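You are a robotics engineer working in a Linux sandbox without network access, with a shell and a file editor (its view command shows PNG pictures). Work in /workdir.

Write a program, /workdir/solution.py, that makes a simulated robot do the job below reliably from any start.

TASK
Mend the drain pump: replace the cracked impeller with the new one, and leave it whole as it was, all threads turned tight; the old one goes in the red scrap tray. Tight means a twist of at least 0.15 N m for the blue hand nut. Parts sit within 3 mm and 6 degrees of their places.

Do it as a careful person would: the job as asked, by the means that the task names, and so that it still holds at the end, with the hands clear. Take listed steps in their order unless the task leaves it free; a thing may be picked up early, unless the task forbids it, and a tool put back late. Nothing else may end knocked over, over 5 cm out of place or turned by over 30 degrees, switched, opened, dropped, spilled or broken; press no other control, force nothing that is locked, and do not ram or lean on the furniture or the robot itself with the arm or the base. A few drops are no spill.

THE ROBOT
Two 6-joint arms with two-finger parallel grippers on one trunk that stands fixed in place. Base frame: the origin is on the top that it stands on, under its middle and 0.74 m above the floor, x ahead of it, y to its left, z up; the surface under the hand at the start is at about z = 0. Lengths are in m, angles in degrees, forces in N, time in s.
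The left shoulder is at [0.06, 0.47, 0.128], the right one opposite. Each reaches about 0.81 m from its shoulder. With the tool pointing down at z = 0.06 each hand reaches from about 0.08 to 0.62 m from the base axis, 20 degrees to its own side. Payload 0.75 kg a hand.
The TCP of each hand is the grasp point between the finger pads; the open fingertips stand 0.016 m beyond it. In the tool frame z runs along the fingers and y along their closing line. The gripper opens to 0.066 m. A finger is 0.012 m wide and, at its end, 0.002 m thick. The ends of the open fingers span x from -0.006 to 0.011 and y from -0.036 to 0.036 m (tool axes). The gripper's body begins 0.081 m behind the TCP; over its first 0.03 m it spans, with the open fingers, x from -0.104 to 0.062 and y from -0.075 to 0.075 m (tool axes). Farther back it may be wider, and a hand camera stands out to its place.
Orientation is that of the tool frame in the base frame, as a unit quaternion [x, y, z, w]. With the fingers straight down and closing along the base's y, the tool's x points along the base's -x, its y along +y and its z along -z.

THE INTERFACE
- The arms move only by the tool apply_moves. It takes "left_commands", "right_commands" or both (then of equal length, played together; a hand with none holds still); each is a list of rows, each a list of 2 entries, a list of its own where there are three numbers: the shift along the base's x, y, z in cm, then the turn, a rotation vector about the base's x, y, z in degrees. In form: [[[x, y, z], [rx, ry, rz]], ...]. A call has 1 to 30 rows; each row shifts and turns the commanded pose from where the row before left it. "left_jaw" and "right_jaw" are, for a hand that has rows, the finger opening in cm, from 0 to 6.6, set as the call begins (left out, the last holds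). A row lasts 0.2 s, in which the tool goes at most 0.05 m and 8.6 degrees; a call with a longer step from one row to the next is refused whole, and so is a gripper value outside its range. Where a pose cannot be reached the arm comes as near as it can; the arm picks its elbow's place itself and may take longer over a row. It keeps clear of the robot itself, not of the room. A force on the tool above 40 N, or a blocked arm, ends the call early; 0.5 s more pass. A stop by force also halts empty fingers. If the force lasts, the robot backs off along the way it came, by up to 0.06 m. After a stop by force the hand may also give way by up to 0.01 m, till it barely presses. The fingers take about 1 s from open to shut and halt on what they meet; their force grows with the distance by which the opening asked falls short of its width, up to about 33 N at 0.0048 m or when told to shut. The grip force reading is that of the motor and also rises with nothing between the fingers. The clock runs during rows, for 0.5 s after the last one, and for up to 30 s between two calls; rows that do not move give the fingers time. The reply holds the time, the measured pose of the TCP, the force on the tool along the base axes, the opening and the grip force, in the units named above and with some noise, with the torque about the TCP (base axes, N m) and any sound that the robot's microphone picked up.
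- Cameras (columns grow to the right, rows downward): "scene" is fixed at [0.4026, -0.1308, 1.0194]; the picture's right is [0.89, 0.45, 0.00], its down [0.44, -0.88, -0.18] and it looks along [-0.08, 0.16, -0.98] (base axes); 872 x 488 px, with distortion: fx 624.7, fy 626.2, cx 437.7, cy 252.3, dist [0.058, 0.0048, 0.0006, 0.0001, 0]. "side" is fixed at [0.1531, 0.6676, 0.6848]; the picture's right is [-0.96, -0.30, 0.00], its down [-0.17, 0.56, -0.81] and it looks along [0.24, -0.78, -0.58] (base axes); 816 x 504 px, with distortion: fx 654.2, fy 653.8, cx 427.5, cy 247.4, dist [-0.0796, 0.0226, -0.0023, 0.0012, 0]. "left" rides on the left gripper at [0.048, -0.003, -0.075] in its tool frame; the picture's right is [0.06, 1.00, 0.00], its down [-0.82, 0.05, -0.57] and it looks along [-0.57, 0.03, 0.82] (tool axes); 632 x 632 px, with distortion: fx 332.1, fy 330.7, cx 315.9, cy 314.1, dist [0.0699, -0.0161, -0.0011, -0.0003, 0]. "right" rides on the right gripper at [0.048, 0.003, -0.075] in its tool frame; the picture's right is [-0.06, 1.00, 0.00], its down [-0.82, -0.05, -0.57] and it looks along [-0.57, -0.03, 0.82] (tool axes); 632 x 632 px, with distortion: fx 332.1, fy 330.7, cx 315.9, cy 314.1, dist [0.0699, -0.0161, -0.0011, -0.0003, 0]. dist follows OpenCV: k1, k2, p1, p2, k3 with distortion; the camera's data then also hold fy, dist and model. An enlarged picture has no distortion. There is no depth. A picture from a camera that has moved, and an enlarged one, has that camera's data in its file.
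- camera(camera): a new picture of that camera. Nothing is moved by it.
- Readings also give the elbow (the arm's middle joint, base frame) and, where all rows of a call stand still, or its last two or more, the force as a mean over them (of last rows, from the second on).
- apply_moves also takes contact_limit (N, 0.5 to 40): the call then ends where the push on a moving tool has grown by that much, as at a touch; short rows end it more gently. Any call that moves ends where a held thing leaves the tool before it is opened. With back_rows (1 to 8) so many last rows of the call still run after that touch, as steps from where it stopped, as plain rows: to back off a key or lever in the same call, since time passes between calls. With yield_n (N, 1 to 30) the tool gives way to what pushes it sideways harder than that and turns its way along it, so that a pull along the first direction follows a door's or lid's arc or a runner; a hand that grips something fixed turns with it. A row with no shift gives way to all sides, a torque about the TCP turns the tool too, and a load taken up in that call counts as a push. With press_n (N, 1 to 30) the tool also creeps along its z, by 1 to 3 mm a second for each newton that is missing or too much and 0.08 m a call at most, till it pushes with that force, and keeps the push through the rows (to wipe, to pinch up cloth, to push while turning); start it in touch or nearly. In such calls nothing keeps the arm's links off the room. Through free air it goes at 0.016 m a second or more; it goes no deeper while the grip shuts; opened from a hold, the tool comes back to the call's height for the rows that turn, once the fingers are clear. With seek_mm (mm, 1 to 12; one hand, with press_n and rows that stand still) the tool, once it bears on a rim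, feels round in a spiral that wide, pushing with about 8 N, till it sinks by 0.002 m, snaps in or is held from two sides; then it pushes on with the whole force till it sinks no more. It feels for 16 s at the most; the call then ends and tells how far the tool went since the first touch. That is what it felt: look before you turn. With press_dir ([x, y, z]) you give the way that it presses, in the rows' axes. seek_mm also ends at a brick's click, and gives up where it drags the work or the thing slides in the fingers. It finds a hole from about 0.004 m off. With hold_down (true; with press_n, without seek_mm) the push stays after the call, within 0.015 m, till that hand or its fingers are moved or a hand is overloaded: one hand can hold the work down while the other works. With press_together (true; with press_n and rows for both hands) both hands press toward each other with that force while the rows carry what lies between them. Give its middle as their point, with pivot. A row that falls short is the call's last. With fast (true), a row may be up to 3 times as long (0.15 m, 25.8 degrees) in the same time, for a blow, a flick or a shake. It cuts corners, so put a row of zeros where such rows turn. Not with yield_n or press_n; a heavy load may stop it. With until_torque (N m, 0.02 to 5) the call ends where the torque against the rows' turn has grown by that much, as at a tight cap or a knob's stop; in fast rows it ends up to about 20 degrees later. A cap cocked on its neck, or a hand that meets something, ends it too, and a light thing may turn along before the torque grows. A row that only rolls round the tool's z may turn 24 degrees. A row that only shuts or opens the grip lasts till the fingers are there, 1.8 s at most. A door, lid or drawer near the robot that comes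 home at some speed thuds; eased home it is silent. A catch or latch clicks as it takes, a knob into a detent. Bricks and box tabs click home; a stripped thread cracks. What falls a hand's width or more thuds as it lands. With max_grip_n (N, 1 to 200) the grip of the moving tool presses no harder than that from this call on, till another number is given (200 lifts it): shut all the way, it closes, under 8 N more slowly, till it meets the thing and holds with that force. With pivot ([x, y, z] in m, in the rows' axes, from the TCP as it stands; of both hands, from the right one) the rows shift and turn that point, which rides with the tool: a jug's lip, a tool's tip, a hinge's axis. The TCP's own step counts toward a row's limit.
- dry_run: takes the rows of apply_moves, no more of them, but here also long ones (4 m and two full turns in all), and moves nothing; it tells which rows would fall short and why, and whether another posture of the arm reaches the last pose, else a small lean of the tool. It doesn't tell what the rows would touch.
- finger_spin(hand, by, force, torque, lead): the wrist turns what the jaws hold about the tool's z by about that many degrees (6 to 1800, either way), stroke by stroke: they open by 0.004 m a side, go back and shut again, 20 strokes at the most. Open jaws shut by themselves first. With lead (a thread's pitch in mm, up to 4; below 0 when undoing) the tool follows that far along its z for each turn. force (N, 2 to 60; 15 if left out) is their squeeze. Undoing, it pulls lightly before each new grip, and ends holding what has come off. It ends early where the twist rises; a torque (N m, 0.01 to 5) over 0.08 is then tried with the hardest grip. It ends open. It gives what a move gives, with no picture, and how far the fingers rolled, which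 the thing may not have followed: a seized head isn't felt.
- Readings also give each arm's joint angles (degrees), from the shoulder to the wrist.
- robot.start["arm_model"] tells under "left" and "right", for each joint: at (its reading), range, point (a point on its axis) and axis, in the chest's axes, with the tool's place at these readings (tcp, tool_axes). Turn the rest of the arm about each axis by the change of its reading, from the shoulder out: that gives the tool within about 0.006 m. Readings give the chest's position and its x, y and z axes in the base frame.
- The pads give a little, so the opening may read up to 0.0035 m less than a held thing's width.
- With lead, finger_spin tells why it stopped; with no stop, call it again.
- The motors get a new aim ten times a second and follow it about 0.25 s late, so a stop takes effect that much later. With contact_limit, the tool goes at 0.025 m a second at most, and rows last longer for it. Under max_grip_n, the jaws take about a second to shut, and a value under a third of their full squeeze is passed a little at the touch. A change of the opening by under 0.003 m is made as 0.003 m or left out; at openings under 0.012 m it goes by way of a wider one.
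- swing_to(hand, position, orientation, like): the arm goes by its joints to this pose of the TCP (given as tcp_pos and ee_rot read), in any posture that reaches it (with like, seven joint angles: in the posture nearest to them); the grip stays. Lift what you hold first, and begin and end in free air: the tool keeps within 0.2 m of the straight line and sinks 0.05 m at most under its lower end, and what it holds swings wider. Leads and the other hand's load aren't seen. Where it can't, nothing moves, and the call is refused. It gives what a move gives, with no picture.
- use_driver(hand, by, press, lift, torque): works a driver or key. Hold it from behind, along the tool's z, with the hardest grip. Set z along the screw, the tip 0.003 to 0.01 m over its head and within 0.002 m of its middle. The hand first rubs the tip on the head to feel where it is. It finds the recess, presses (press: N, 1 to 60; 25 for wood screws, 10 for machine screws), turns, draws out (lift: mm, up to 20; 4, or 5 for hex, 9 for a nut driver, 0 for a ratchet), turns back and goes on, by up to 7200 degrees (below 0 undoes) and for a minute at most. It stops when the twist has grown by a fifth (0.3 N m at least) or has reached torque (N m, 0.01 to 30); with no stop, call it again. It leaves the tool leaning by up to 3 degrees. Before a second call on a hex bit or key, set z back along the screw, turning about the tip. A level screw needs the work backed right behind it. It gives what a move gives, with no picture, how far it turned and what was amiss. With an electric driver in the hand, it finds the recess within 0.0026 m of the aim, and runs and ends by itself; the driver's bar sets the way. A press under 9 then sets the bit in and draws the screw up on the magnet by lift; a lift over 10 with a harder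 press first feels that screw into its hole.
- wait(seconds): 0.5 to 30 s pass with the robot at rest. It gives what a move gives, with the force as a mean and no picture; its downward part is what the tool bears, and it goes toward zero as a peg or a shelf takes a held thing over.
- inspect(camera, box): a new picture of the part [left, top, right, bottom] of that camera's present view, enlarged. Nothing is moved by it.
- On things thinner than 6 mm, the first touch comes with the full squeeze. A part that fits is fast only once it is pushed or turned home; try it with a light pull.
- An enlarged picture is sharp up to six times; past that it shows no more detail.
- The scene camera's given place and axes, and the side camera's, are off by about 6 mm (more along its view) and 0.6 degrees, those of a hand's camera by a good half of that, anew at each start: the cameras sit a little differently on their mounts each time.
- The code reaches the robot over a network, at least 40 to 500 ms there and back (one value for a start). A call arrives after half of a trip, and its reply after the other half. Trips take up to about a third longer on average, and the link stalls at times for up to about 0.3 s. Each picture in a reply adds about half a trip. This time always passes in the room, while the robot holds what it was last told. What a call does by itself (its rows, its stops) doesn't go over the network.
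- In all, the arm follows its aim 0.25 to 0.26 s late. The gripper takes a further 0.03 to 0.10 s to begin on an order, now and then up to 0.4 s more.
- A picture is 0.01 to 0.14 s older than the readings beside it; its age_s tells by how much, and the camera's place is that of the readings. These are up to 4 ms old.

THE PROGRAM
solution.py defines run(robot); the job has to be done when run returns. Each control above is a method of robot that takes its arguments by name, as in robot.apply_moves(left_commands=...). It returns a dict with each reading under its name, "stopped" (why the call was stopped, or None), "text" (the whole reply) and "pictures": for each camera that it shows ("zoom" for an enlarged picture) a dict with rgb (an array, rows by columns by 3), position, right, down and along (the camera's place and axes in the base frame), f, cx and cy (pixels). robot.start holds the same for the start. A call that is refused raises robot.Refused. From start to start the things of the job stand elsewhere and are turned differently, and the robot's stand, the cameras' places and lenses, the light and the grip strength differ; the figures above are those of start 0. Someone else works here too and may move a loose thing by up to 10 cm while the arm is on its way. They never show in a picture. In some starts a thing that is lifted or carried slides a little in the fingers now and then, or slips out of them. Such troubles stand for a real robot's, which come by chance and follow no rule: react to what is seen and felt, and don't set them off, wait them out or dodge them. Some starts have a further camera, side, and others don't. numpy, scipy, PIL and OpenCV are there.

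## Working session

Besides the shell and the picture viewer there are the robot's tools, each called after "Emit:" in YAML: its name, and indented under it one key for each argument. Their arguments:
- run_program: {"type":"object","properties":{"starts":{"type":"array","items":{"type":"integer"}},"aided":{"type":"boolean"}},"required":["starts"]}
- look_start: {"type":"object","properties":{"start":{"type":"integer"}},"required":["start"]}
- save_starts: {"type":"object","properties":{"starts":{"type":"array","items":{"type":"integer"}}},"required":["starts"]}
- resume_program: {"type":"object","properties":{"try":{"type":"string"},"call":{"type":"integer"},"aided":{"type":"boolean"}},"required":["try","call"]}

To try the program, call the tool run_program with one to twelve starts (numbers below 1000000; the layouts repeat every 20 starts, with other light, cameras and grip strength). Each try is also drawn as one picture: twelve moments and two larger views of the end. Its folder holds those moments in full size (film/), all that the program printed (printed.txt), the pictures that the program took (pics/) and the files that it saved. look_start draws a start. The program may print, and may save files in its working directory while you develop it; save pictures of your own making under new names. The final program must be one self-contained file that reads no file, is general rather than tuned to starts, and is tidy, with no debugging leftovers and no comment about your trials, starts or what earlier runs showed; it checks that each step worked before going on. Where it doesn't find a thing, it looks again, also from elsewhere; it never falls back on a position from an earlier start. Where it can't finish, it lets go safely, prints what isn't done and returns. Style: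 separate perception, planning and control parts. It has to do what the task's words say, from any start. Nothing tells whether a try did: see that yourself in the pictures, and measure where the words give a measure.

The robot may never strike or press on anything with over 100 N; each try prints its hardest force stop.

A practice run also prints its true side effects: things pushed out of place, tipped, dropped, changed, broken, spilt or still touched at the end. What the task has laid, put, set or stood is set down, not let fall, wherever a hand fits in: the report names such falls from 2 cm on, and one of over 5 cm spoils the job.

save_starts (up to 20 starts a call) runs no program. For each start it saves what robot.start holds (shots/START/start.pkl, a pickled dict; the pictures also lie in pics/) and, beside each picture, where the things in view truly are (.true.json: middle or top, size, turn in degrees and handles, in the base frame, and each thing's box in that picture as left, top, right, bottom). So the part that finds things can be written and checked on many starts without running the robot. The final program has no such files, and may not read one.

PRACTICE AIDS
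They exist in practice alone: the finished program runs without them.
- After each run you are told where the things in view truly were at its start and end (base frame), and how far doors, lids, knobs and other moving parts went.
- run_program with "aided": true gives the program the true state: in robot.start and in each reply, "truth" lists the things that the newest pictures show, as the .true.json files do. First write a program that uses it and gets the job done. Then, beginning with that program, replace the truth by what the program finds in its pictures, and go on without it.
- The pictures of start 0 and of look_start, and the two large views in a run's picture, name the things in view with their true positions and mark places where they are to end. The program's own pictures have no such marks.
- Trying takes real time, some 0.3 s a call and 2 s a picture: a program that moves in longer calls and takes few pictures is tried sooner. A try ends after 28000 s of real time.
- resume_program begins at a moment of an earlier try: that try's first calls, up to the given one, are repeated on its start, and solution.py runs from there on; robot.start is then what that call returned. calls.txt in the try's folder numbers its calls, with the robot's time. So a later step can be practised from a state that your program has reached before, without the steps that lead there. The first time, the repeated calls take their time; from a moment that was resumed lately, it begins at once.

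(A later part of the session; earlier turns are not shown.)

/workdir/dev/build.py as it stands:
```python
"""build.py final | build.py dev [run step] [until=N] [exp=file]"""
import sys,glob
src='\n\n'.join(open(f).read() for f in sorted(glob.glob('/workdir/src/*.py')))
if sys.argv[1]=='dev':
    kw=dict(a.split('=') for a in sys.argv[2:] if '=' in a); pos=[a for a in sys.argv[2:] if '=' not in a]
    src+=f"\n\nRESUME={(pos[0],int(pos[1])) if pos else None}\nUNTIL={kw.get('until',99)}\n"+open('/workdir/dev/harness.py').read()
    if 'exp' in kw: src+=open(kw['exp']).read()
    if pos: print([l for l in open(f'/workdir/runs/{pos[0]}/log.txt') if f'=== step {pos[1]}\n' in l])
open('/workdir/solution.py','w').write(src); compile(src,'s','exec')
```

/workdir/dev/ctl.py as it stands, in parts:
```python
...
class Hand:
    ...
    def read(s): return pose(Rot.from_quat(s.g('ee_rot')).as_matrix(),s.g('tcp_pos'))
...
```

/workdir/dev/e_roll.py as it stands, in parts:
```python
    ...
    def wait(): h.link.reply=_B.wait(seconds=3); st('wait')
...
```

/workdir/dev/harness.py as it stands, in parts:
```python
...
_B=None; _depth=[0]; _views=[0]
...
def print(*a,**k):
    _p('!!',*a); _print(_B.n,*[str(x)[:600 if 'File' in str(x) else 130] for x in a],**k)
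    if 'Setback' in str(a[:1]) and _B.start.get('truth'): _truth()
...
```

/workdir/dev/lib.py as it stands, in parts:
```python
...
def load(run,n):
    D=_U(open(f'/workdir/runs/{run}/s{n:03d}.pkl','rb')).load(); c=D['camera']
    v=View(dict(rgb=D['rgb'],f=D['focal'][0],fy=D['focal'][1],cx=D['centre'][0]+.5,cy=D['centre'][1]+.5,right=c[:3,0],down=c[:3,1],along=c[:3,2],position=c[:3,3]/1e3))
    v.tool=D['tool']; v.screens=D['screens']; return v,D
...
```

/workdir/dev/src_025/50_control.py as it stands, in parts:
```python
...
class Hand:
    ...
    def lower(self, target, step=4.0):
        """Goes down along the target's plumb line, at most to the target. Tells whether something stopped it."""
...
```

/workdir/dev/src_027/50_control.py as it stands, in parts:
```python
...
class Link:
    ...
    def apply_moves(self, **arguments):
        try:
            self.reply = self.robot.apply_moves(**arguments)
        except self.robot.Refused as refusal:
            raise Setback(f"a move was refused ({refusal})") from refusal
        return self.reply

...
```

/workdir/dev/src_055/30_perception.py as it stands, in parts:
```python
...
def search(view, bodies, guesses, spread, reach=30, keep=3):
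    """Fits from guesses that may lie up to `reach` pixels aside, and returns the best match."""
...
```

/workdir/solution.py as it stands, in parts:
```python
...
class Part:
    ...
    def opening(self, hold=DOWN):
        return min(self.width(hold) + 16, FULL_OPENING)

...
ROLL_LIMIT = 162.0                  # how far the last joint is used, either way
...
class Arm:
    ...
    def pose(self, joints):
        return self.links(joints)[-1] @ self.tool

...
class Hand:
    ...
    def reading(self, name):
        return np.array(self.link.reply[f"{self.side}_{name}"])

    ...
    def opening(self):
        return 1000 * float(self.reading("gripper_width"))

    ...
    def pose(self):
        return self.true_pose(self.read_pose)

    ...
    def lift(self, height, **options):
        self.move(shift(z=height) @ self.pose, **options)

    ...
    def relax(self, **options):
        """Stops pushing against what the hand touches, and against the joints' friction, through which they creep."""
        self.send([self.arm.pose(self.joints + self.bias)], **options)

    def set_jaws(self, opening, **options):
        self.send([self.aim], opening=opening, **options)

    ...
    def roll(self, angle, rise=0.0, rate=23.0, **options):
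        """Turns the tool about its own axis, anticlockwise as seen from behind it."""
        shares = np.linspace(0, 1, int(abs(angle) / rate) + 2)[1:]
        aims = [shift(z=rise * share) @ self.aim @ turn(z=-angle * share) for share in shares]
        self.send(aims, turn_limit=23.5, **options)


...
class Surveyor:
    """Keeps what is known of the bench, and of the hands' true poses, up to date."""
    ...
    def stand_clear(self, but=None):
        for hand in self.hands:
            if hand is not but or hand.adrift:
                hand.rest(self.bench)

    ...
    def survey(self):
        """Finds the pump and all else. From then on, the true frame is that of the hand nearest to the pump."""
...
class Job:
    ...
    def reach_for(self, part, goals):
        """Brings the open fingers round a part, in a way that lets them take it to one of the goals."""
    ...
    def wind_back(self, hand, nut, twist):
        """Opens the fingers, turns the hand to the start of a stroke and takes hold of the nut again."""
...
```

View /workdir/runs/055_start184/film.png

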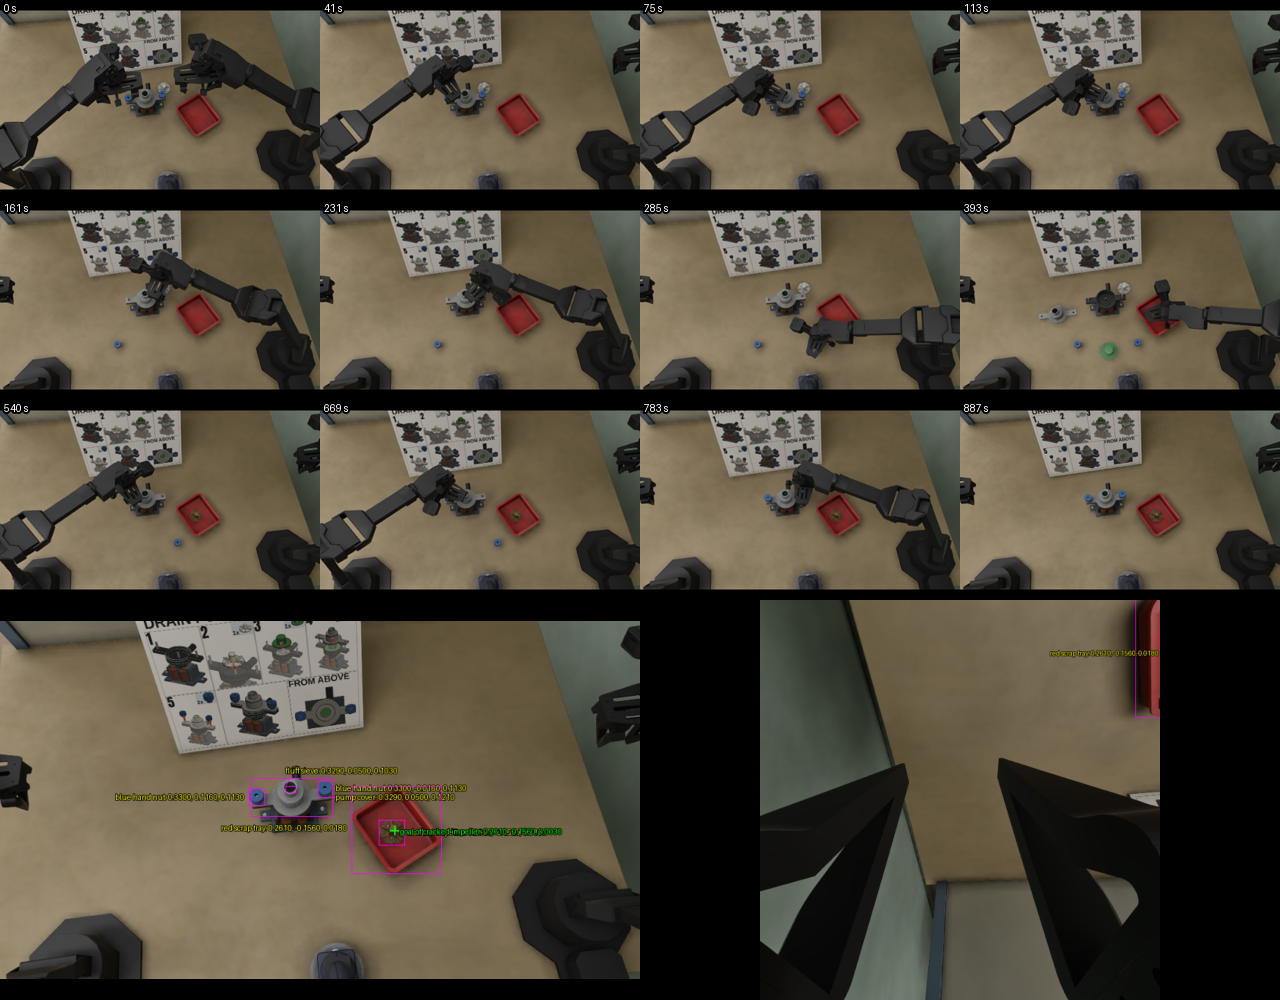

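```bash
cd /workdir; cat src/50_control.py; cat dev/e_torque.py
```

```text
# ======================================================================================
# Control: one hand
# ======================================================================================

PLAY = np.array([0.12, 1.1, 0.33, 0.08, 0.18, 0.12])  # how far each joint trails its aim through friction
SAG = np.array([0.0, -0.8, -0.3, 0.0, 0.0, 0.0])      # about how far above each joint its aim has to lie
NEAR_VIEW, WIDE_VIEW = (0.1, 0.03, 0.9, 0.83), (0, 0, 1, 1)


class Setback(Exception):
    """A step has not worked, and may be tried again."""


class Link:
    """The robot, with the latest of its readings."""

    def __init__(self, robot):
        self.robot, self.start, self.reply = robot, robot.start, robot.start

    def order(self, control, **arguments):
        try:
            self.reply = getattr(self.robot, control)(**arguments)
        except self.robot.Refused as refusal:
            raise Setback(f"a move was refused ({refusal})") from refusal
        return self.reply

    def look(self, camera, window=WIDE_VIEW):
        size = np.shape(self.start["pictures"][camera]["rgb"])[1::-1]
        box = np.round(np.multiply(window, size * 2)).astype(int).tolist()
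        return View(self.robot.inspect(camera=camera, box=box)["pictures"]["zoom"])


class Hand:
    """Moves one arm to true poses, making up for its play, its sag and the error of its readings."""

    def __init__(self, link, side):
        self.link, self.side = link, side
        self.arm = Arm(link.start["arm_model"][side], np.array(link.start["chest position"]))
        self.aim, self.bias = self.read_pose, SAG  # the commanded pose, and what each joint's aim needs on top
        self.adrift = True                         # whether the commanded pose is known only roughly
        self.offset, self.lean_error, self.roll_error = np.zeros(3), np.eye(4), np.eye(4)
        self.given_eye = self.eye = inverse(self.read_pose) @ View(link.start["pictures"][side]).camera
        self.first_view = link.look(side, NEAR_VIEW)
        self.load = self.held = None               # the part in the fingers, and its pose in the tool's frame
        self.resting_pose = shift(self.arm.shoulder[0] + 230, self.arm.shoulder[1], 300) @ DOWN
        self.resting = self.aligned = False
        self.unreached = []                        # the poses that the arm has fallen short of

    # ---- readings

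    def reading(self, name):
        return np.array(self.link.reply[f"{self.side}_{name}"])

    @property
    def read_pose(self):
        return from_axes(Rotation.from_quat(self.reading("ee_rot")).as_matrix().T, 1000 * self.reading("tcp_pos"))

    @property
    def joints(self):
        return self.arm.solve(self.read_pose, self.reading("joint angles")[MOVING_JOINTS])

    @property
    def opening(self):
        return 1000 * float(self.reading("gripper_width"))

    def grips(self, part):
        return any(abs(self.opening - width + 1) < 3.5 for width in part.widths)

    def failed_to_reach(self, tool):
        return any(apart(tool, other) < 50 and np.linalg.norm(step_between(tool, other)[1]) < 20
                   for other in self.unreached)

    @property
    def pose(self):
        return self.true_pose(self.read_pose)

    def true_pose(self, read):
        return placed(self.lean_error @ read @ self.roll_error, read[:3, 3] + self.offset)

    def as_read(self, true):
        return placed(inverse(self.lean_error) @ true @ inverse(self.roll_error), true[:3, 3] - self.offset)

    # ---- the camera

    def look(self, window=NEAR_VIEW):
        view = self.link.look(self.side, window)
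        return self.attach(view, self.true_pose(view.camera @ inverse(self.given_eye)))

    def attach(self, view, tool, opening=None):
        view.tool, view.camera, view.screens = tool, tool @ self.eye, [(fingers(opening or self.opening), tool)]
        return view

    def preview(self, tool, opening):
        """A view with the camera's place and bounds as they would be at a pose."""
        return self.attach(copy(self.first_view), tool, opening)

    def correct(self, view, true):
        """Takes in that the tool truly stood at this pose when the view was taken."""
        read = self.as_read(view.tool)
        self.roll_error = turn(z=heading(inverse(read) @ true))
        self.lean_error = placed(true @ inverse(read @ self.roll_error), np.zeros(3))
        self.offset, self.aligned = true[:3, 3] - read[:3, 3], True
        self.attach(view, true)

    # ---- moves

    def send(self, aims, opening=None, turn_limit=8.4, **options):
        """Takes the commanded pose through the aims, in rows that are short enough."""
        if opening is not None:
            options[f"{self.side}_jaw"] = min(opening, FULL_OPENING) / 10
        rows, ends = [], [self.aim]
        for aim in aims:
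            move, rotation = step_between(ends[-1], aim)
            count = int(max(1, np.ceil(np.linalg.norm(move) / 48), np.ceil(np.linalg.norm(rotation) / turn_limit)))
            for left in range(count, 0, -1):
                move, rotation = step_between(ends[-1], aim)
                move, rotation = np.round(move / left, 1), np.round(rotation / left, 2)
                rows.append([(move / 10).round(2).tolist(), rotation.tolist()])
                ends.append(stepped(ends[-1], move, rotation))
        for first in range(0, len(rows), 30):
            reply = self.link.order("apply_moves", **{f"{self.side}_commands": rows[first:first + 30]}, **options)
            self.aim = ends[min(first + 30, len(rows))]
            if reply["stopped"] or "out of reach" in reply["text"]:
                self.aim, self.adrift = self.read_pose, True
                if "until_torque" in options and "torque grew" in (reply["stopped"] or ""):
                    return
                if not reply["stopped"]:
                    self.unreached.append(ends[-1])
                raise Setback(f"the {self.side} hand was held up ({reply['stopped'] or 'out of reach'})")

    def lag(self):
        """How far each joint trails its aim, the bias apart."""
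        joints = self.joints
        return self.arm.solve(self.aim, joints) - joints - self.bias

    def follow(self, path, learning=0.5, **options):
        """Moves through postures. Each joint's aim leads it by its play, in the way that it goes."""
        start = posture = self.joints
        lead, way, aims = np.clip(self.lag(), -0.6 * PLAY, 0.6 * PLAY), np.zeros(6), []
        for joints in path:
            moves = np.abs(joints - posture) > (0.05, 0.07, 0.1, 0.1, 0.1, 0.1)
            way = np.where(moves, np.sign(joints - posture), way)
            lead, posture = np.where(moves, way * PLAY, lead), np.where(moves, joints, posture)
            aims.append(self.arm.pose(self.arm.in_range(posture + lead + self.bias)))
        self.send(aims, **options)
        lag, has_moved = self.lag(), (way != 0) & (np.abs(self.joints - start) > 0.1)
        friction = np.where(has_moved, way * PLAY, np.clip(lag, -0.7 * PLAY, 0.7 * PLAY))
        self.bias = np.clip(self.bias + learning * (lag - friction), SAG - 2.5, SAG + 2.5)

    def move(self, target, stride=25.0, **options):
        """Moves the tool along a straight line."""
        start, path = self.read_pose, [self.joints]
        move, rotation = step_between(start, self.as_read(target))
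        count = int(max(1, np.ceil(np.linalg.norm(move) / stride), np.ceil(np.linalg.norm(rotation) / 6)))
        for share in np.linspace(0, 1, count + 1)[1:]:
            path.append(self.arm.solve(stepped(start, share * move, share * rotation), path[-1]))
        self.follow(path[1:], **options)

    def settle(self, target, aside=0.6):
        """Moves to a pose, and corrects until the readings agree. Returns the distance that remains."""
        for _ in range(6):
            move, rotation = step_between(self.pose, target)
            if np.linalg.norm(move[:2]) < aside and abs(move[2]) < 1.5 and np.linalg.norm(rotation) < 0.8:
                break
            self.move(target)
            if self.reading("contact_force")[2] > 20:
                self.relax()
                raise Setback(f"the {self.side} hand has come to bear on something")
        return np.linalg.norm(step_between(self.pose, target)[0])

    def travel(self, bench, target):
        """Goes to a pose over everything that stands in the way."""
        end = self.arm.posture(self.as_read(target))
        if end is None:
            end = wrap(self.arm.solve(self.as_read(target), self.arm.start))
        points = [gripper_points(self.opening), fingers(self.opening).corners]
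        if self.load:
            points += [transform(self.held, np.vstack([self.load.shape.corners, self.load.shape.edges[::4, :3]]))]
        self.resting = False
        self.follow(plan_path(bench, self.arm, self.joints, end, np.vstack(points), self.load), learning=1)
        self.follow(self.arm.sweep([self.joints, end]))

    def rest(self, bench):
        """Goes out of the way. There, in free air, a commanded pose that is adrift is set anew."""
        if not self.resting:
            self.travel(bench, self.resting_pose)
            self.resting = True
        if self.adrift:
            aim = self.as_read(self.resting_pose)
            reply = self.link.order("swing_to", hand=self.side, position=(aim[:3, 3] / 1000).tolist(),
                                    orientation=Rotation.from_matrix(aim[:3, :3]).as_quat().tolist(),
                                    like=self.reading("joint angles").tolist())
            self.aim, self.bias, self.adrift = aim, SAG, bool(reply["stopped"])

    def lift(self, height, **options):
        self.move(shift(z=height) @ self.pose, **options)

    def creep(self, target, step, force, lag=8.0):
        """Goes up or down the target's plumb line in steps. Tells whether something held it back before the target."""
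        start = self.pose[2, 3] - target[2, 3]
        for height in np.linspace(start, 0, int(np.ceil(abs(start) / step)) + 1)[1:]:
            self.move(shift(z=height) @ target, learning=0)
            resistance = np.sign(start) * np.array([self.reading("contact_force")[2],
                                                    self.pose[2, 3] - target[2, 3] - height])
            if (resistance > (force, lag)).any():
                return True
        return False

    def relax(self, **options):
        """Stops pushing against what the hand touches, and against the joints' friction, through which they creep."""
        self.send([self.arm.pose(self.joints + self.bias)], **options)

    def set_jaws(self, opening, **options):
        self.send([self.aim], opening=opening, **options)

    def grip(self, part):
        self.set_jaws(0)
        self.relax()
        if not self.grips(part):
            part.lose()
            raise Setback(f"the fingers didn't close on the {part.name}")

    def let_go(self):
        self.relax()
        part, self.load = self.load, None
        part.pose = self.pose @ self.held
        self.set_jaws(part.opening(inverse(self.held)))

    @property
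    def twist(self):
        """The last joint's angle, counted anticlockwise as seen from behind the hand."""
        return -self.arm.roll_sign * self.joints[5]

    def roll(self, angle, rise=0.0, rate=23.0, **options):
        """Turns the tool about its own axis, anticlockwise as seen from behind it."""
        shares = np.linspace(0, 1, int(abs(angle) / rate) + 2)[1:]
        aims = [shift(z=rise * share) @ self.aim @ turn(z=-angle * share) for share in shares]
        self.send(aims, turn_limit=23.5, **options)
def experiment(job):
    nut=job.bench.nuts[0]; job.survey()
    plan = job.plan(nut, lambda arm: free_spots(job.bench, arm, nut), (0,)); hand=plan.hand
    job.reach_for(nut,plan); job.grip(hand,nut)
    t0=hand.twist; cmd=0
    def go(a,n,every=2):
        nonlocal cmd
        for i in range(n):
            hand.send([hand.aim@turn(z=-a)]); cmd+=a
            y=''
            if i%every==every-1:
                r=_B.inspect(camera='scene',box=[0,0,800,480]); y=[t['yaw'] for t in r['truth'] if 'nut' in t['name']][0]
            print(cmd,round(hand.twist-t0,1),hand.reading('wrist_torque')[2],round(hand.opening,1),y,hand.reply.get('sound',''),end=' | ')
        print()
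    go(2,10); go(6,6); go(-6,6); go(-3,24); go(2,16)
    print(hand.reply['text'])
    hand.set_jaws(45)
```

Emit:
save_starts:
  starts: [184,185]

```text
shots/184: start.pkl, pics/000_scene.true.json, pics/000_right.true.json, pics/000_left.true.json, pics/000_side.true.json
shots/185: start.pkl, pics/000_scene.true.json, pics/000_right.true.json, pics/000_left.true.json, pics/000_side.true.json
```

```bash
cd /workdir; cat > dev/e_tight.py <<'E'

_harness_run=run
class _Re:
    def __init__(s,r,start): s.r=r; s.start=start
    def __getattr__(s,k): return getattr(s.r,k)
def run(robot):
    start=dict(robot.wait(seconds=0.5))
    start['arm_model']=robot.start.get('arm_model') or _pk.load(open(f'/workdir/shots/{START}/start.pkl','rb'))['arm_model']
    start['pictures']={c:robot.camera(camera=c)['pictures'][c] for c in ('scene','left','right')}
    _harness_run(_Re(robot,start))
def experiment(job):
    Surveyor.search_for=lambda *a,**k:None
    job.eyes.survey()
    for nut in job.bench.nuts:
        plan=job.reach_for(nut,lambda arm,hold:[nut.pose]); hand=plan.hand
        job.wind_back(hand,nut,ROLL_LIMIT)
        def yaw():
            r=_B.inspect(camera='scene',box=[0,0,800,480])
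            ts=[t for t in r['truth'] if 'nut' in t['name'] and np.linalg.norm(1e3*np.array(t['centre'][:2])-nut.pose[:2,3])<40]
            return ts[0]['yaw'] if ts else None
        out=[(0,0,yaw())]; t0=hand.twist
        for i in range(12):
            hand.roll(-1.5); tq=float(hand.reading('wrist_torque')[2])
            out.append((round(float(hand.twist-t0),1),tq,yaw()))
            if tq>0.33: break
        _print(hand.side,out)
        hand.relax(); hand.set_jaws(nut.opening()); hand.lift(25)
        job.eyes.stand_clear()
E
python3 dev/build.py dev exp=dev/e_tight.py; echo "START=184" >> solution.py
```

```text
(no output)
```

Emit:
resume_program:
  try: "055_start184"
  call: 678
  aided: true

```text
start 184: the program ran to its end; ended at 981 s after 101 calls; force stops 0; side effects: none; picture: runs/057_start184/film.png
truly, at the start (base frame, m): new impeller middle [0.406, -0.033, 0.014], turned -80.0 degrees; fluff sieve middle [0.33, 0.05, 0.103], turned -90.0 degrees; pump cover middle [0.33, 0.05, 0.121], turned -90.0 degrees; blue hand nut middle [0.33, 0.116, 0.113], turned -90.0 degrees; blue hand nut middle [0.33, -0.016, 0.113], turned -90.0 degrees; red scrap tray top [0.261, -0.156, 0.003], turned 116.0 degrees; red scrap tray middle [0.261, -0.156, 0.018], turned 116.0 degrees; leaflet middle [0.604, 0.085, 0.133], turned -87.0 degrees
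truly, at the end (base frame, m): new impeller middle [0.33, 0.05, 0.092], turned -150.0 degrees; fluff sieve middle [0.329, 0.05, 0.103], turned -91.0 degrees; pump cover middle [0.329, 0.05, 0.121], turned -90.0 degrees; blue hand nut middle [0.33, 0.116, 0.113], turned 100.0 degrees; blue hand nut middle [0.33, -0.016, 0.113], turned 174.0 degrees; cracked impeller middle [0.262, -0.152, 0.018], turned -122.0 degrees; red scrap tray top [0.261, -0.156, 0.003], turned 116.0 degrees; red scrap tray middle [0.261, -0.156, 0.018], turned 116.0 degrees
left [(0, 0, 109.0), (-0.4, 0.22, 109.0), (-2.1, 0.19, 108.0), (-3.4, 0.22, 107.0), (-4.7, 0.28, 106.0), (-6.2, 0.23, 105.0), (-7.6, 0.27, 104.0), (-9.1, 0.26, 102.0), (-10.8, 0.31, 101.0), (-12.0, 0.35, 100.0)]
right [(0, 0, 175.0), (-0.4, 0.23, 175.0), (-2.5, 0.03, 175.0), (-4.0, 0.11, 175.0), (-5.3, 0.18, 175.0), (-6.5, 0.26, 175.0), (-8.0, 0.25, 175.0), (-9.3, 0.3, 175.0), (-10.6, 0.35, 174.0)]
```

```bash
cd /workdir; for r in 054_start159 054_start146 054_start153; do echo == $r; grep -n "roll \|> screw_on\|> check_seated" runs/$r/log.txt | awk '/screw_on/{f=1} f' | sed -E 's/.*roll (-?[0-9]+) .* T \[([^]]*)\].*/\1:\2/' | awk -F'[:,]' '{ if ($0 ~ />/) printf "\n%s\n", substr($0,length($0)-40); else printf "%s:%s ", $1, $4 }'; echo; done; ls runs | tr '\n' ' ' | cut -c1-1500
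```

```text
== 054_start159

  710.5   > screw_on left w=43.2 hand nut
46: -0.02 -324: 0.06 324: -0.04 -324: 0.01 323: -0.03 -323: 0.07 323: 0.01 -322: 0.1 324: -0.01 -324: -0.01 323: 0.0 -324: 0.04 324: 0.0 -324: -0.2 -3: 0.27 -3: 0.32 
9.6   > check_seated left w=42.6 hand nut

0     > check_seated left w=42.6 hand nut

  946.6   > screw_on left w=42.6 hand nut
38: -0.02 -324: 0.05 323: 0.0 -324: 0.03 324: -0.02 -324: 0.08 323: 0.02 -323: 0.04 323: 0.0 -324: 0.03 324: -0.03 -324: 0.05 324: 0.02 -324: -0.27 -3: 0.31 
3.8   > check_seated left w=42.6 hand nut

== 054_start146

  624.3   > screw_on left w=43.2 hand nut
44: 0.04 -324: 0.02 324: -0.02 -323: 0.01 324: 0.0 -323: 0.03 324: 0.02 -324: 0.05 324: -0.02 -323: 0.05 324: -0.01 -323: 0.06 324: 0.0 -323: -0.22 -3: 0.28 -3: 0.31 
0.4   > check_seated left w=42.7 hand nut

     > check_seated right w=42.7 hand nut

 843.4   > screw_on right w=42.7 hand nut
281: 0.01 -324: 0.0 324: -0.02 -324: 0.04 324: 0.0 -323: 0.01 324: -0.03 -324: -0.02 324: -0.03 -324: 0.0 324: 0.03 -324: 0.02 324: 0.0 -324: -0.17 -3: 0.17 -3: 0.22 -3: 0.3 
.1   > check_seated right w=42.7 hand nut

== 054_start153

  591.2   > screw_on left w=42.9 hand nut
169: -0.07 -324: 0.01 323: -0.03 -324: 0.03 323: -0.01 -324: 0.02 324: 0.04 -323: -0.01 324: 0.03 -324: 0.08 324: 0.01 -324: 0.04 324: -0.06 -324: -0.3 -3: 0.3 
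6.1   > check_seated left w=42.6 hand nut

9     > check_seated left w=42.9 hand nut

  813.4   > screw_on left w=42.9 hand nut
156: 0.04 -324: 0.02 324: -0.01 -323: 0.07 324: 0.0 -324: 0.05 324: 0.01 -324: 0.0 324: 0.0 -323: 0.06 324: 0.01 -323: 0.06 324: -0.02 -322: -0.26 -3: 0.24 -3: 0.26 -3: 0.33 
2.6   > check_seated left w=42.6 hand nut

002_start0 003_start0 004_start0 005_start0 005_start5 006_start5 007_start5 008_start5 009_start5 010_start5 011_start5 012_start5 013_start5 013_start6 014_start0 014_start1 014_start2 014_start3 014_start4 014_start5 014_start6 014_start7 014_start8 014_start9 015_start10 015_start11 015_start12 015_start13 015_start14 015_start15 015_start16 015_start17 015_start18 015_start19 016_start5 017_start5 018_start5 019_start5 020_start5 021_start5 022_start5 023_start5 024_start5 025_start0 025_start1 025_start10 025_start11 025_start2 025_start3 025_start4 025_start5 025_start6 025_start7 025_start8 025_start9 026_start20 026_start21 026_start22 026_start23 026_start26 026_start27 026_start28 026_start31 026_start34 026_start35 026_start38 026_start39 027_start40 027_start41 027_start42 027_start44 027_start46 027_start47 027_start48 027_start50 027_start52 027_start54 027_start57 027_start58 028_start40 028_start46 028_start52 028_start57 029_start40 029_start57 030_start42 030_start52 030_start54 030_start57 030_start58 030_start63 030_start65 030_start69 030_start73 030_start75 030_start76 030_start79 031_start52 031_start73 031_start80 031_start81 031_start82 031_start84 031_start86 031_start88 031_start91 031_start94 031_start97 031_start98 032_start97 033_start97 034_start100 034_start101 034_start102 034_start103 034_start104 034_start105 034_start106 034_start107 034_start108 034_start109 034_start110 034_start111 035_start112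 035_start113 035_start114 035_start115 035
```

```bash
cd /workdir; for d in runs/0[0-2]*; do if grep -q "go(2,10)" $d/solution.py 2>/dev/null; then echo $d; cat $d/printed.txt | cut -c1-3000; grep '!!' $d/log.txt | cut -c17- | tr '\n' ' ' | cut -c1-4000; fi; done
```

```text
runs/024_start5
   0    0.0 > survey
   0    0.0   > look_at_scene
   2    4.4     travel left [290. 470. 300.] lean[0. 0.] yaw0 miss [0.3 0.2 0.2] bias [ 0.4 -0.3  0.2 -0.6  0.2  0.2]
   4    9.1     travel right [ 290. -470.  300.] lean[0. 0.] yaw0 miss [ 2.3 -1.1 -3.9] bias [ 0.4 -0.5  0.3 -0.5 -0.5  0.7]
   6    9.1   search#0 ? 1 q=1.00 n=174 d [ 1.8  1.6 -6.2] [-0.3 -0.1 -0.4] at [285.6 471.8 300.5]
   7    9.1   search#1 ? 1 q=0.99 n=174 d [3.4 0.8 0.8] [ 0.5 -0.3  0. ] at [ 291.  -469.3  302.7]
   7    9.1   search#2 PUMP 4 q=0.95 n=1251 d [ 5.1  0.6 -3. ] [-0.5  0.2 -0.2] at [277.1  90.6  -3. ]
   7    9.1   search#3 PUMP 4 q=0.16 n=1253 d [ 5.5 17.4 -0.2] [   0.     0.1 -120.1] at [ -34.5 -542.6   -0.2]
   7    9.1   search#4 PUMP 4 q=0.19 n=832 d [ -3.1 -18.3  -0.3] [-0.  -0.  61.5] at [ 396.9 -540.3   -0.3]
   7    9.1   search#5 PUMP 4 q=0.49 n=1003 d [-6.   6.4 -0.8] [ -0.   -0.  -92.4] at [ 508.  -161.6   -0.8]
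   9   18.4   travel left [277.1  90.6 195. ] lean[0. 0.] yaw0 miss [ 0.2 -0.2  1.1] bias [ 0.  -0.9 -1.2 -0.   0.8  0.1]
  10   18.4   search#6 PUMP 4 q=0.85 n=1027 d [0.5 5.6 1.6] [-0.5  0.1 12.4] at [277.6  96.1  -1.3]
  10   18.4   corr [-0.6 -1.6  1.3] [ 0.5 -0.1  0. ] 3.4 at [276.7  88.8 197.4] lean[0.4 0.7] yaw-3 
  10   18.4 plan ('left', 0, '[277.9 162.1 123.5] lean[0. 0.] yaw0', '->', '[120.  220.   23.5] lean[0. 0.] yaw0')
  10   18.4 > reach_for hand nut
  12   23.0   travel left [277.9 162.1 148.5] lean[0. 0.] yaw0 miss [ 0.9  0.9 -0.1] bias [ 0.  -0.9 -0.2  0.1  0.4  0.2]
  14   24.5   search#7 PUMP 6 q=0.84 n=542 d [0.1 0.7 1.3] [-0.1 -0.   0.2] at [277.7  96.8   1.3]
  14   24.5   corr [-0.5 -2.4  0.1] [ 0.5 -0.1 -0. ] 3.6 at [279.1 162.5 144.9] lean[-0.3  0.2] yaw-0 
  14   24.5   settle miss [1.3 0.3 1.4] [ 0.2  0.3 -0. ]
  16   26.1   search#8 PUMP 6 q=0.85 n=515 d [ 0.1  0.2 -0.5] [ 0.1 -0.   0.1] at [277.7  96.3  -0.5]
  16   26.1   corr [-0.5 -2.4  0.5] [ 0.4 -0.1 -0. ] 3.7 at [278.9 162.5 123. ] lean[-0.2  0.1] yaw-0 
  20   30.7   settle miss [0.3 0.7 0.9] [ 0.1  0.2 -0.1]
2 0.7 -0.18 26.7   | 4 2.6 -0.19 26.7 -87.0  | 6 4.9 -0.16 26.7   | 8 7.0 -0.12 26.7 -83.0  | 10 8.9 -0.13 26.7   | 12 10.9 -0.1 26.7 -79.0  | 14 13.3 -0.07 26.7   | 16 15.3 -0.06 26.7 -75.0  | 18 17.8 0.01 26.7   | 20 19.4 -0.1 26.7 -71.0  | 
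26 25.6 -0.03 26.7   | 32 31.7 -0.04 26.7 -59.0  | 38 37.3 -0.06 26.7   | 44 43.8 0.0 26.7 -47.0  | 50 49.8 -0.02 26.7   | 56 55.9 -0.04 26.7 -35.0  | 
50 51.0 0.08 26.7   | 44 44.8 0.06 26.7 -47.0  | 38 38.5 0.02 26.7   | 32 32.5 0.01 26.7 -58.0  | 26 26.2 0.0 26.7   | 20 20.4 0.02 26.7 -70.0  | 
17 17.2 0.04 26.7   | 14 14.4 0.08 26.7 -76.0  | 11 11.5 0.09 26.7   | 8 8.6 0.16 26.7 -82.0  | 5 5.6 0.14 26.7   | 2 3.1 0.22 26.7 -87.0  | -1 -0.1 0.18 26.7   | -4 -3.2 0.27 26.7 -93.0  | -7 -6.1 0.24 26.7   | -10 -8.4 0.35 26.7 -98.0  | -13 -12.0 0.26 26.7   | -16 -14.6 0.24 26.7 -99.0  | -19 -18.2 0.18 26.4   | -22 -21.3 0.07 26.1 -99.0  | -25 -24.3 0.21 25.7   | -28 -26.9 0.25 25.7 -99.0  | -31 -29.2 0.38 25.7   | -34 -32.3 0.4 25.7 -103.0  | -37 -35.1 0.44 25.7   | -40 -38.7 0.48 25.7 -107.0  | -43 -41.0 0.51 25.7   | -46 -43.5 0.54 25.7 -111.0  | -49 -46.7 0.59 25.7   | -52 -49.8 0.59 26.1 -114.0  | 
-50 -50.4 0.08 26.1   | -48 -49.5 -0.13 26.1 -114.0  | -46 -47.2 -0.13 25.7   | -44 -45.7 -0.19 25.7 -114.0  | -42 -44.0 -0.3 25.7   | -40 -42.4 -0.33 25.7 -113.0  | -38 -40.4 -0.41 25.7   | -36 -38.8 -0.46 25.7 -113.0  | -34 -36.8 -0.49 25.7   | -32 -34.7 -0.42 25.7 -109.0  | -30 -32.1 -0.44 25.7   | -28 -30.0 -0.4 25.7 -105.0  | -26 -28.4 -0.34 25.7   | -24 -26.4 -0.37 25.7 -101.0  | -22 -24.2 -0.34 25.7   | -20 -21.9 -0.31 25.7 -97.0  | 
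time: 111.7
left_tcp_pos: [0.2784, 0.1652, 0.1244]
left_ee_rot: [0.158, 0.987, -0.008, 0.0]
left_contact_force: [1.0, -1.7, -1.1]
left_wrist_torque: [-0.05, -0.06, -0.31]
left_gripper_width: 0.0257
left_finger_force: 33.0
left_joint angles: [54.0, 5.7, 0.0, 103.0, 0.8, 70.7, 35.5]
left_elbow: [0.1121, 0.3981, 0.4209]
right_tcp_pos: [0.2933, -0.471, 0.2919]
right_ee_rot: [0.002, 1.0, -0.002, -0.009]
right_contact_force: [-0.7, 1.1, 1.6]
right_wrist_torque: [0.0, -0.05, -0.01]
right_gripper_width: 0.066
right_finger_force: 0.1
right_joint angles: [-0.1, -21.8, 0.0, 99.7, -0.2, 103.2, 0.0]
right_elbow: [0.0039, -0.47, 0.429]
left joints allow a turn about the tool's z of: [210.0, -130.0]
chest position: [0.0, -0.0, 0.1279]
chest axes: [[1.0, 0.0, 0.0], [0.0, 1.0, 0.0], [0.0, 0.0, 1.0]]grep: runs/024_start5/log.txt: No such file or directory
```

```bash
cd /workdir; sed -n 545,590p runs/055_start184/calls.txt | tr '\n' ';'; echo; python3 - <<'E'
import glob,re,numpy as np
free=[];seqs=[]
for f in sorted(glob.glob('/workdir/runs/0[3-5]*/log.txt')):
    cur=None
    for l in open(f):
        if '> screw_on' in l: cur=[]; seqs.append((f.split('/')[3],l.split('screw_on')[1].split()[0],cur))
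        elif '> ' in l: cur=None
        elif cur is not None and ' roll ' in l:
            m=re.search(r'roll (-?\d+) .* T \[([^]]*)\] w ([\d.]+)',l)
            if m: cur.append((int(m[1]),float(m[2].split(',')[2]),float(m[3])))
print(len(seqs))
for n,s,c in seqs[-70:]:
    fr=[t for a,t,w in c if a<-100][:-1]; 
    k=max(i for i,(a,t,w) in enumerate(c) if a<-100) if any(a<-100 for a,t,w in c) else 0
    print(n,s[0],'f=%.3f'%np.mean(fr) if fr else '',' '.join('%.2f'%t for a,t,w in c[k:]),'| w',c[-1][2] if c else '')
E
```

```text
545 677.0 s apply_moves;546 677.8 s apply_moves;547 684.3 s apply_moves;548 685.0 s apply_moves;549 685.8 s apply_moves;550 686.8 s apply_moves;551 687.5 s apply_moves;552 689.8 s apply_moves;553 690.8 s apply_moves;554 690.9 s inspect;555 695.6 s apply_moves;556 696.4 s apply_moves;557 697.1 s swing_to;558 701.1 s apply_moves;559 701.9 s apply_moves;560 702.9 s apply_moves;561 702.9 s inspect;562 704.0 s apply_moves;563 704.8 s apply_moves;564 705.5 s apply_moves;565 705.6 s inspect;566 706.6 s apply_moves;567 707.4 s apply_moves;568 708.1 s apply_moves;569 708.9 s apply_moves;570 709.8 s apply_moves;571 710.9 s apply_moves;572 711.7 s apply_moves;573 712.6 s apply_moves;574 712.7 s inspect;575 716.7 s apply_moves;576 717.4 s apply_moves;577 717.5 s inspect;578 718.7 s apply_moves;579 719.5 s apply_moves;580 720.2 s apply_moves;581 721.2 s apply_moves;582 722.0 s apply_moves;583 722.8 s apply_moves;584 722.9 s inspect;585 724.9 s apply_moves;586 725.0 s inspect;587 727.0 s apply_moves;588 727.8 s apply_moves;589 728.6 s apply_moves;590 729.3 s apply_moves;
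81
030_start65 l f=0.030 -0.16 0.20 0.24 0.25 0.27 0.20 0.15 0.08 0.17 0.22 0.30 | w 25.6
030_start69 l f=0.018 -0.22 0.25 0.34 | w 25.6
030_start69 l f=0.023 -0.29 0.31 | w 25.6
030_start75 l f=0.023 -0.19 0.23 0.27 0.37 | w 25.7
030_start75 r f=0.035 -0.34 0.37 | w 25.7
030_start76 l f=0.055 -0.26 0.29 0.33 | w 25.5
030_start76 r f=0.045 -0.23 0.33 | w 25.7
030_start79 l f=0.055 -0.26 0.28 0.28 0.41 | w 25.7
030_start79 l f=0.032 -0.31 0.29 0.38 | w 25.7
030_start79 l f=0.040 -0.15 0.24 0.26 0.32 | w 26.6
031_start84 l f=0.038 -0.17 0.25 0.29 0.35 | w 25.7
031_start84 r f=0.045 -0.17 0.24 0.29 0.32 | w 25.8
031_start86 l f=0.037 -0.10 0.22 0.29 0.34 | w 25.5
031_start86 r f=0.025 -0.16 0.22 0.26 0.33 | w 25.5
031_start94 l f=0.052 -0.19 0.23 0.31 | w 25.8
031_start94 l f=0.020 -0.19 0.24 0.26 0.34 | w 25.8
034_start100 l f=0.027 -0.27 0.27 0.30 | w 25.7
034_start100 r f=0.035 -0.30 0.26 0.32 | w 25.7
034_start101 l f=0.020 -0.13 0.33 | w 25.9
034_start101 r f=0.033 -0.17 0.23 0.24 0.31 | w 25.7
034_start102 l f=0.022 -0.14 0.23 0.24 0.05 0.08 0.19 0.22 0.27 0.29 0.33 | w 25.7
034_start102 r f=0.032 -0.21 0.21 0.27 0.32 | w 25.7
034_start103 l f=0.025 -0.17 0.26 0.34 | w 25.9
034_start103 l f=0.023 -0.24 0.29 0.32 | w 25.9
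034_start104 l f=0.050 -0.24 0.34 | w 25.7
034_start104 r f=0.025 -0.24 0.30 | w 25.7
034_start105 l f=0.033 -0.22 0.26 0.28 0.35 | w 25.6
034_start105 l f=0.038 -0.18 0.20 0.29 0.30 | w 25.6
034_start106 l f=0.027 -0.27 0.27 0.33 | w 25.7
034_start106 r f=0.035 -0.14 0.24 0.28 0.33 | w 25.9
034_start107 l f=0.013 -0.24 0.27 0.35 | w 25.5
034_start107 l f=0.042 -0.28 0.36 | w 25.5
034_start108 l f=0.002 -0.30 0.29 0.35 | w 25.7
034_start108 l f=0.040 -0.19 0.20 0.27 0.28 0.38 | w 25.7
034_start109 l f=0.027 -0.21 0.27 0.32 | w 25.8
034_start109 l f=0.030 -0.24 0.32 | w 25.8
034_start110 l f=0.037 -0.16 0.25 0.31 | w 25.7
034_start110 l f=0.035 -0.25 0.32 | w 25.7
034_start111 l f=0.023 -0.21 0.24 0.32 | w 25.5
034_start111 l f=0.032 -0.19 0.25 0.33 | w 25.5
036_start73 l f=0.025 -0.29 0.28 0.34 | w 25.7
036_start73 l f=0.043 -0.23 0.30 | w 25.7
036_start84 l f=0.028 -0.20 0.29 0.30 | w 25.7
036_start84 r f=0.038 -0.26 0.31 | w 25.7
036_start91 l f=0.023 -0.25 0.32 | w 26.1
036_start91 l f=0.038 -0.28 0.26 0.33 | w 25.5
036_start94 l f=0.042 -0.11 0.19 0.16 0.17 0.06 0.14 0.25 0.25 0.27 0.35 | w 25.8
036_start94 l f=0.035 -0.32 0.27 0.33 | w 25.8
036_start98 l f=0.027 -0.24 0.23 0.31 | w 25.8
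036_start98 l f=0.040 -0.29 0.34 | w 25.8
037_start52 l f=0.035 -0.12 0.18 0.27 0.20 0.22 0.13 0.07 0.17 0.32 | w 25.7
037_start52 l f=0.038 -0.27 0.29 0.31 | w 25.5
037_start73 l f=0.015 -0.19 0.24 0.27 0.39 | w 25.7
037_start73 l f=0.030 -0.32 0.29 0.42 | w 25.7
037_start82 l f=0.010 -0.18 0.23 0.32 | w 25.7
037_start82 r f=0.033 -0.20 0.24 0.29 0.26 0.35 | w 25.7
037_start86 l f=0.023 -0.22 0.31 | w 25.5
037_start86 r f=0.033 -0.22 0.21 0.24 0.29 0.31 | w 25.5
037_start94 l f=0.025 -0.32 0.20 0.36 | w 25.8
037_start94 l f=0.030 -0.22 0.22 0.29 0.30 | w 25.8
037_start98 l f=0.033 -0.20 0.24 0.32 | w 25.8
037_start98 l f=0.028 -0.19 0.25 0.32 | w 25.8
052_start159 l f=0.048 -0.20 0.25 0.29 0.32 | w 25.7
052_start159 l f=0.030 -0.23 0.29 0.34 | w 25.7
054_start146 l f=0.037 -0.22 0.28 0.31 | w 25.7
054_start146 r f=0.008 -0.17 0.17 0.22 0.30 | w 25.7
054_start153 l f=0.028 -0.30 0.30 | w 25.6
054_start153 l f=0.043 -0.26 0.24 0.26 0.33 | w 25.6
054_start159 l f=0.045 -0.20 0.27 0.32 | w 25.7
054_start159 l f=0.047 -0.27 0.31 | w 25.7
```

```bash
cd /workdir; cat > solution.py <<'E'
import numpy as np
def run(robot):
    s=robot.start
    print('at call',s['left_wrist_torque'],s['left_gripper_width'],s['left_joint angles'],s.get('stopped'))
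    def yaw():
        r=robot.inspect(camera='left',box=[0,0,600,600]); return [(t['yaw'],round(t['centre'][2]*1e3,1)) for t in r['truth'] if 'nut' in t['name']]
    print(yaw())
    still=[[0,0,0],[0,0,0]]
    print('1 row ',[robot.apply_moves(left_commands=[still])['left_wrist_torque'][2] for _ in range(10)])
    print('5 rows',[robot.apply_moves(left_commands=[still]*5)['left_wrist_torque'][2] for _ in range(10)])
    print('wait  ',[robot.wait(seconds=1.5)['left_wrist_torque'][2] for _ in range(10)])
    r=robot.wait(seconds=0.5); print(r['left_joint angles'],yaw()); print(r['text'])
E
```

```text
(no output)
```

Emit:
resume_program:
  try: "055_start184"
  call: 548
  aided: true

```text
start 184: the program ran to its end; ended at 730 s after 33 calls; force stops 0; side effects: dp nut0 is still touched; picture: runs/058_start184/film.png
truly, at the start (base frame, m): new impeller middle [0.406, -0.033, 0.014], turned -80.0 degrees; fluff sieve middle [0.33, 0.05, 0.103], turned -90.0 degrees; pump cover middle [0.33, 0.05, 0.121], turned -90.0 degrees; blue hand nut middle [0.33, 0.116, 0.113], turned -90.0 degrees; blue hand nut middle [0.33, -0.016, 0.113], turned -90.0 degrees; red scrap tray top [0.261, -0.156, 0.003], turned 116.0 degrees; red scrap tray middle [0.261, -0.156, 0.018], turned 116.0 degrees; leaflet middle [0.604, 0.085, 0.133], turned -87.0 degrees
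truly, at the end (base frame, m): new impeller middle [0.33, 0.05, 0.092], turned -150.0 degrees; fluff sieve middle [0.329, 0.05, 0.103], turned -91.0 degrees; pump cover middle [0.329, 0.05, 0.121], turned -90.0 degrees; blue hand nut middle [0.33, 0.116, 0.113], turned 108.0 degrees; blue hand nut middle [0.157, -0.057, 0.013], turned 167.0 degrees; cracked impeller middle [0.262, -0.152, 0.018], turned -122.0 degrees; red scrap tray top [0.261, -0.156, 0.003], turned 116.0 degrees; leaflet middle [0.604, 0.085, 0.133], turned -87.0 degrees; red scrap tray middle [0.261, -0.156, 0.018], turned 116.0 degrees
at call [0.17, 0.15, 0.34] 0.0258 [53.3, 19.6, 0.0, 83.8, -1.6, 77.2, -58.2] None
[(109.0, 113.0), (167.0, 13.0)]
1 row  [0.3, 0.28, 0.23, 0.24, 0.25, 0.19, 0.16, 0.15, 0.17, 0.15]
5 rows [0.15, 0.14, 0.12, 0.08, 0.11, 0.12, 0.08, 0.05, 0.11, 0.06]
wait   [0.1, 0.14, 0.11, 0.12, 0.11, 0.09, 0.08, 0.13, 0.11, 0.09]
[53.3, 19.5, 0.0, 83.9, -1.6, 77.0, -59.2] [(108.0, 113.0), (167.0, 13.0)]
time: 730.0
left_tcp_pos: [0.3312, 0.1151, 0.1215]
left_ee_rot: [0.833, 0.553, 0.013, -0.005]
left_contact_force: [-0.8, 0.2, 0.5]
left_mean force: [-0.32, 0.47, 0.23]
left_wrist_torque: [0.0, 0.0, 0.08]
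left_gripper_width: 0.0258
left_finger_force: 32.6
left_joint angles: [53.3, 19.5, 0.0, 83.9, -1.6, 77.0, -59.2]
left_elbow: [0.153, 0.3449, 0.3909]
right_tcp_pos: [0.2939, -0.4715, 0.2892]
right_ee_rot: [0.001, 1.0, -0.01, -0.006]
right_contact_force: [-0.5, 0.1, 0.0]
right_mean force: [-0.11, 0.03, 0.04]
right_wrist_torque: [-0.01, 0.0, -0.03]
right_gripper_width: 0.0309
right_finger_force: 0.1
right_joint angles: [0.6, -22.1, 0.0, 100.5, -1.2, 102.3, 0.4]
right_elbow: [0.0029, -0.471, 0.4281]
chest position: [0.0001, -0.0, 0.128]
chest axes: [[1.0, 0.0, 0.0], [0.0, 1.0, 0.0], [0.0, 0.0, 1.0]]
```

```bash
cd /workdir; cat > solution.py <<'E'
import numpy as np
def run(robot):
    def yaw():
        r=robot.inspect(camera='left',box=[0,0,600,600]); return [t['yaw'] for t in r['truth'] if 'nut' in t['name']][0]
    def go(a,n):
        out=[]
        for i in range(n):
            r=robot.apply_moves(left_commands=[[[0,0,0],[0,0,a]]])
            snd=[l for l in r['text'].splitlines() if 'sound' in l.lower() or 'heard' in l.lower()]
            out.append(f"{r['left_wrist_torque'][2]:.2f}/{yaw():.0f}/{r['left_gripper_width']*1e3:.1f}{snd or ''}")
        print(a,' '.join(out),r['left_finger_force'])
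    go(3,14); go(-3,16); go(-3,24)
E
```

```text
(no output)
```

Emit:
resume_program:
  try: "055_start184"
  call: 548
  aided: true

```text
start 184: the program ran to its end; ended at 732 s after 108 calls; force stops 0; side effects: dp nut0 is still touched; picture: runs/059_start184/film.png
truly, at the start (base frame, m): new impeller middle [0.406, -0.033, 0.014], turned -80.0 degrees; fluff sieve middle [0.33, 0.05, 0.103], turned -90.0 degrees; pump cover middle [0.33, 0.05, 0.121], turned -90.0 degrees; blue hand nut middle [0.33, 0.116, 0.113], turned -90.0 degrees; blue hand nut middle [0.33, -0.016, 0.113], turned -90.0 degrees; red scrap tray top [0.261, -0.156, 0.003], turned 116.0 degrees; red scrap tray middle [0.261, -0.156, 0.018], turned 116.0 degrees; leaflet middle [0.604, 0.085, 0.133], turned -87.0 degrees
truly, at the end (base frame, m): fluff sieve middle [0.329, 0.05, 0.103], turned -91.0 degrees; pump cover middle [0.329, 0.05, 0.121], turned -90.0 degrees; blue hand nut middle [0.33, 0.116, 0.113], turned 89.0 degrees; blue hand nut middle [0.157, -0.057, 0.013], turned 167.0 degrees; cracked impeller middle [0.262, -0.152, 0.018], turned -122.0 degrees; red scrap tray top [0.261, -0.156, 0.003], turned 116.0 degrees; leaflet middle [0.604, 0.085, 0.133], turned -87.0 degrees; red scrap tray middle [0.261, -0.156, 0.018], turned 116.0 degrees
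3 -0.24/109/25.8 -0.19/112/25.8 -0.19/115/25.8 -0.14/119/25.6 -0.07/122/25.6 -0.02/125/25.6 -0.05/128/25.6 -0.04/131/25.6 -0.07/134/25.6 -0.03/137/25.6 -0.07/140/25.6 -0.04/143/25.6 -0.07/146/25.6 -0.04/149/25.6 32.4
-3 0.00/146/25.6 0.04/143/25.6 0.04/140/25.6 0.05/137/25.6 0.08/134/25.6 0.06/132/25.6 0.08/128/25.6 0.06/126/25.6 0.05/122/25.6 0.11/120/25.6 0.21/117/25.6 0.26/114/25.6 0.26/111/25.6 0.33/109/25.6 0.40/106/25.8 0.43/103/25.8 33.5
-3 0.46/101/25.8 0.51/99/25.8 0.55/97/25.8 0.59/94/25.8 0.65/92/25.9 0.56/91/25.9 0.60/91/26.2 0.51/90/26.6 0.42/90/26.6 0.40/90/26.7 0.25/89/26.4 0.20/89/25.9 0.22/89/25.8 0.31/89/25.4 0.34/89/25.4 0.40/89/25.4 0.19/89/25.0 0.21/89/24.6 0.29/89/24.0 0.15/89/23.4 0.30/89/22.9 0.37/89/22.6 0.44/89/22.1 0.57/89/21.8 33.3
```

```bash
cd /workdir; python3 - <<'E'
s=open('dev/e_tight.py').read()
a=s.index("        out=[(0,0,yaw())]"); b=s.index("        hand.relax(); hand.set_jaws")
s=s[:a]+'''        def go(a,n):
            out=[]
            for i in range(n):
                hand.roll(a); out.append(f"{hand.reading('wrist_torque')[2]:.2f}/{yaw():.0f}")
            _print(hand.side,a,' '.join(out),round(hand.opening,1))
        _print('from',yaw()); go(3,14); go(-3,17)
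'''+s[b:]
s=s.replace("job.wind_back(hand,nut,ROLL_LIMIT)","job.wind_back(hand,nut,ROLL_LIMIT-60)")
open('dev/e_tight.py','w').write(s)
E
python3 dev/build.py dev exp=dev/e_tight.py; echo "START=184" >> solution.py
```

```text
(no output)
```

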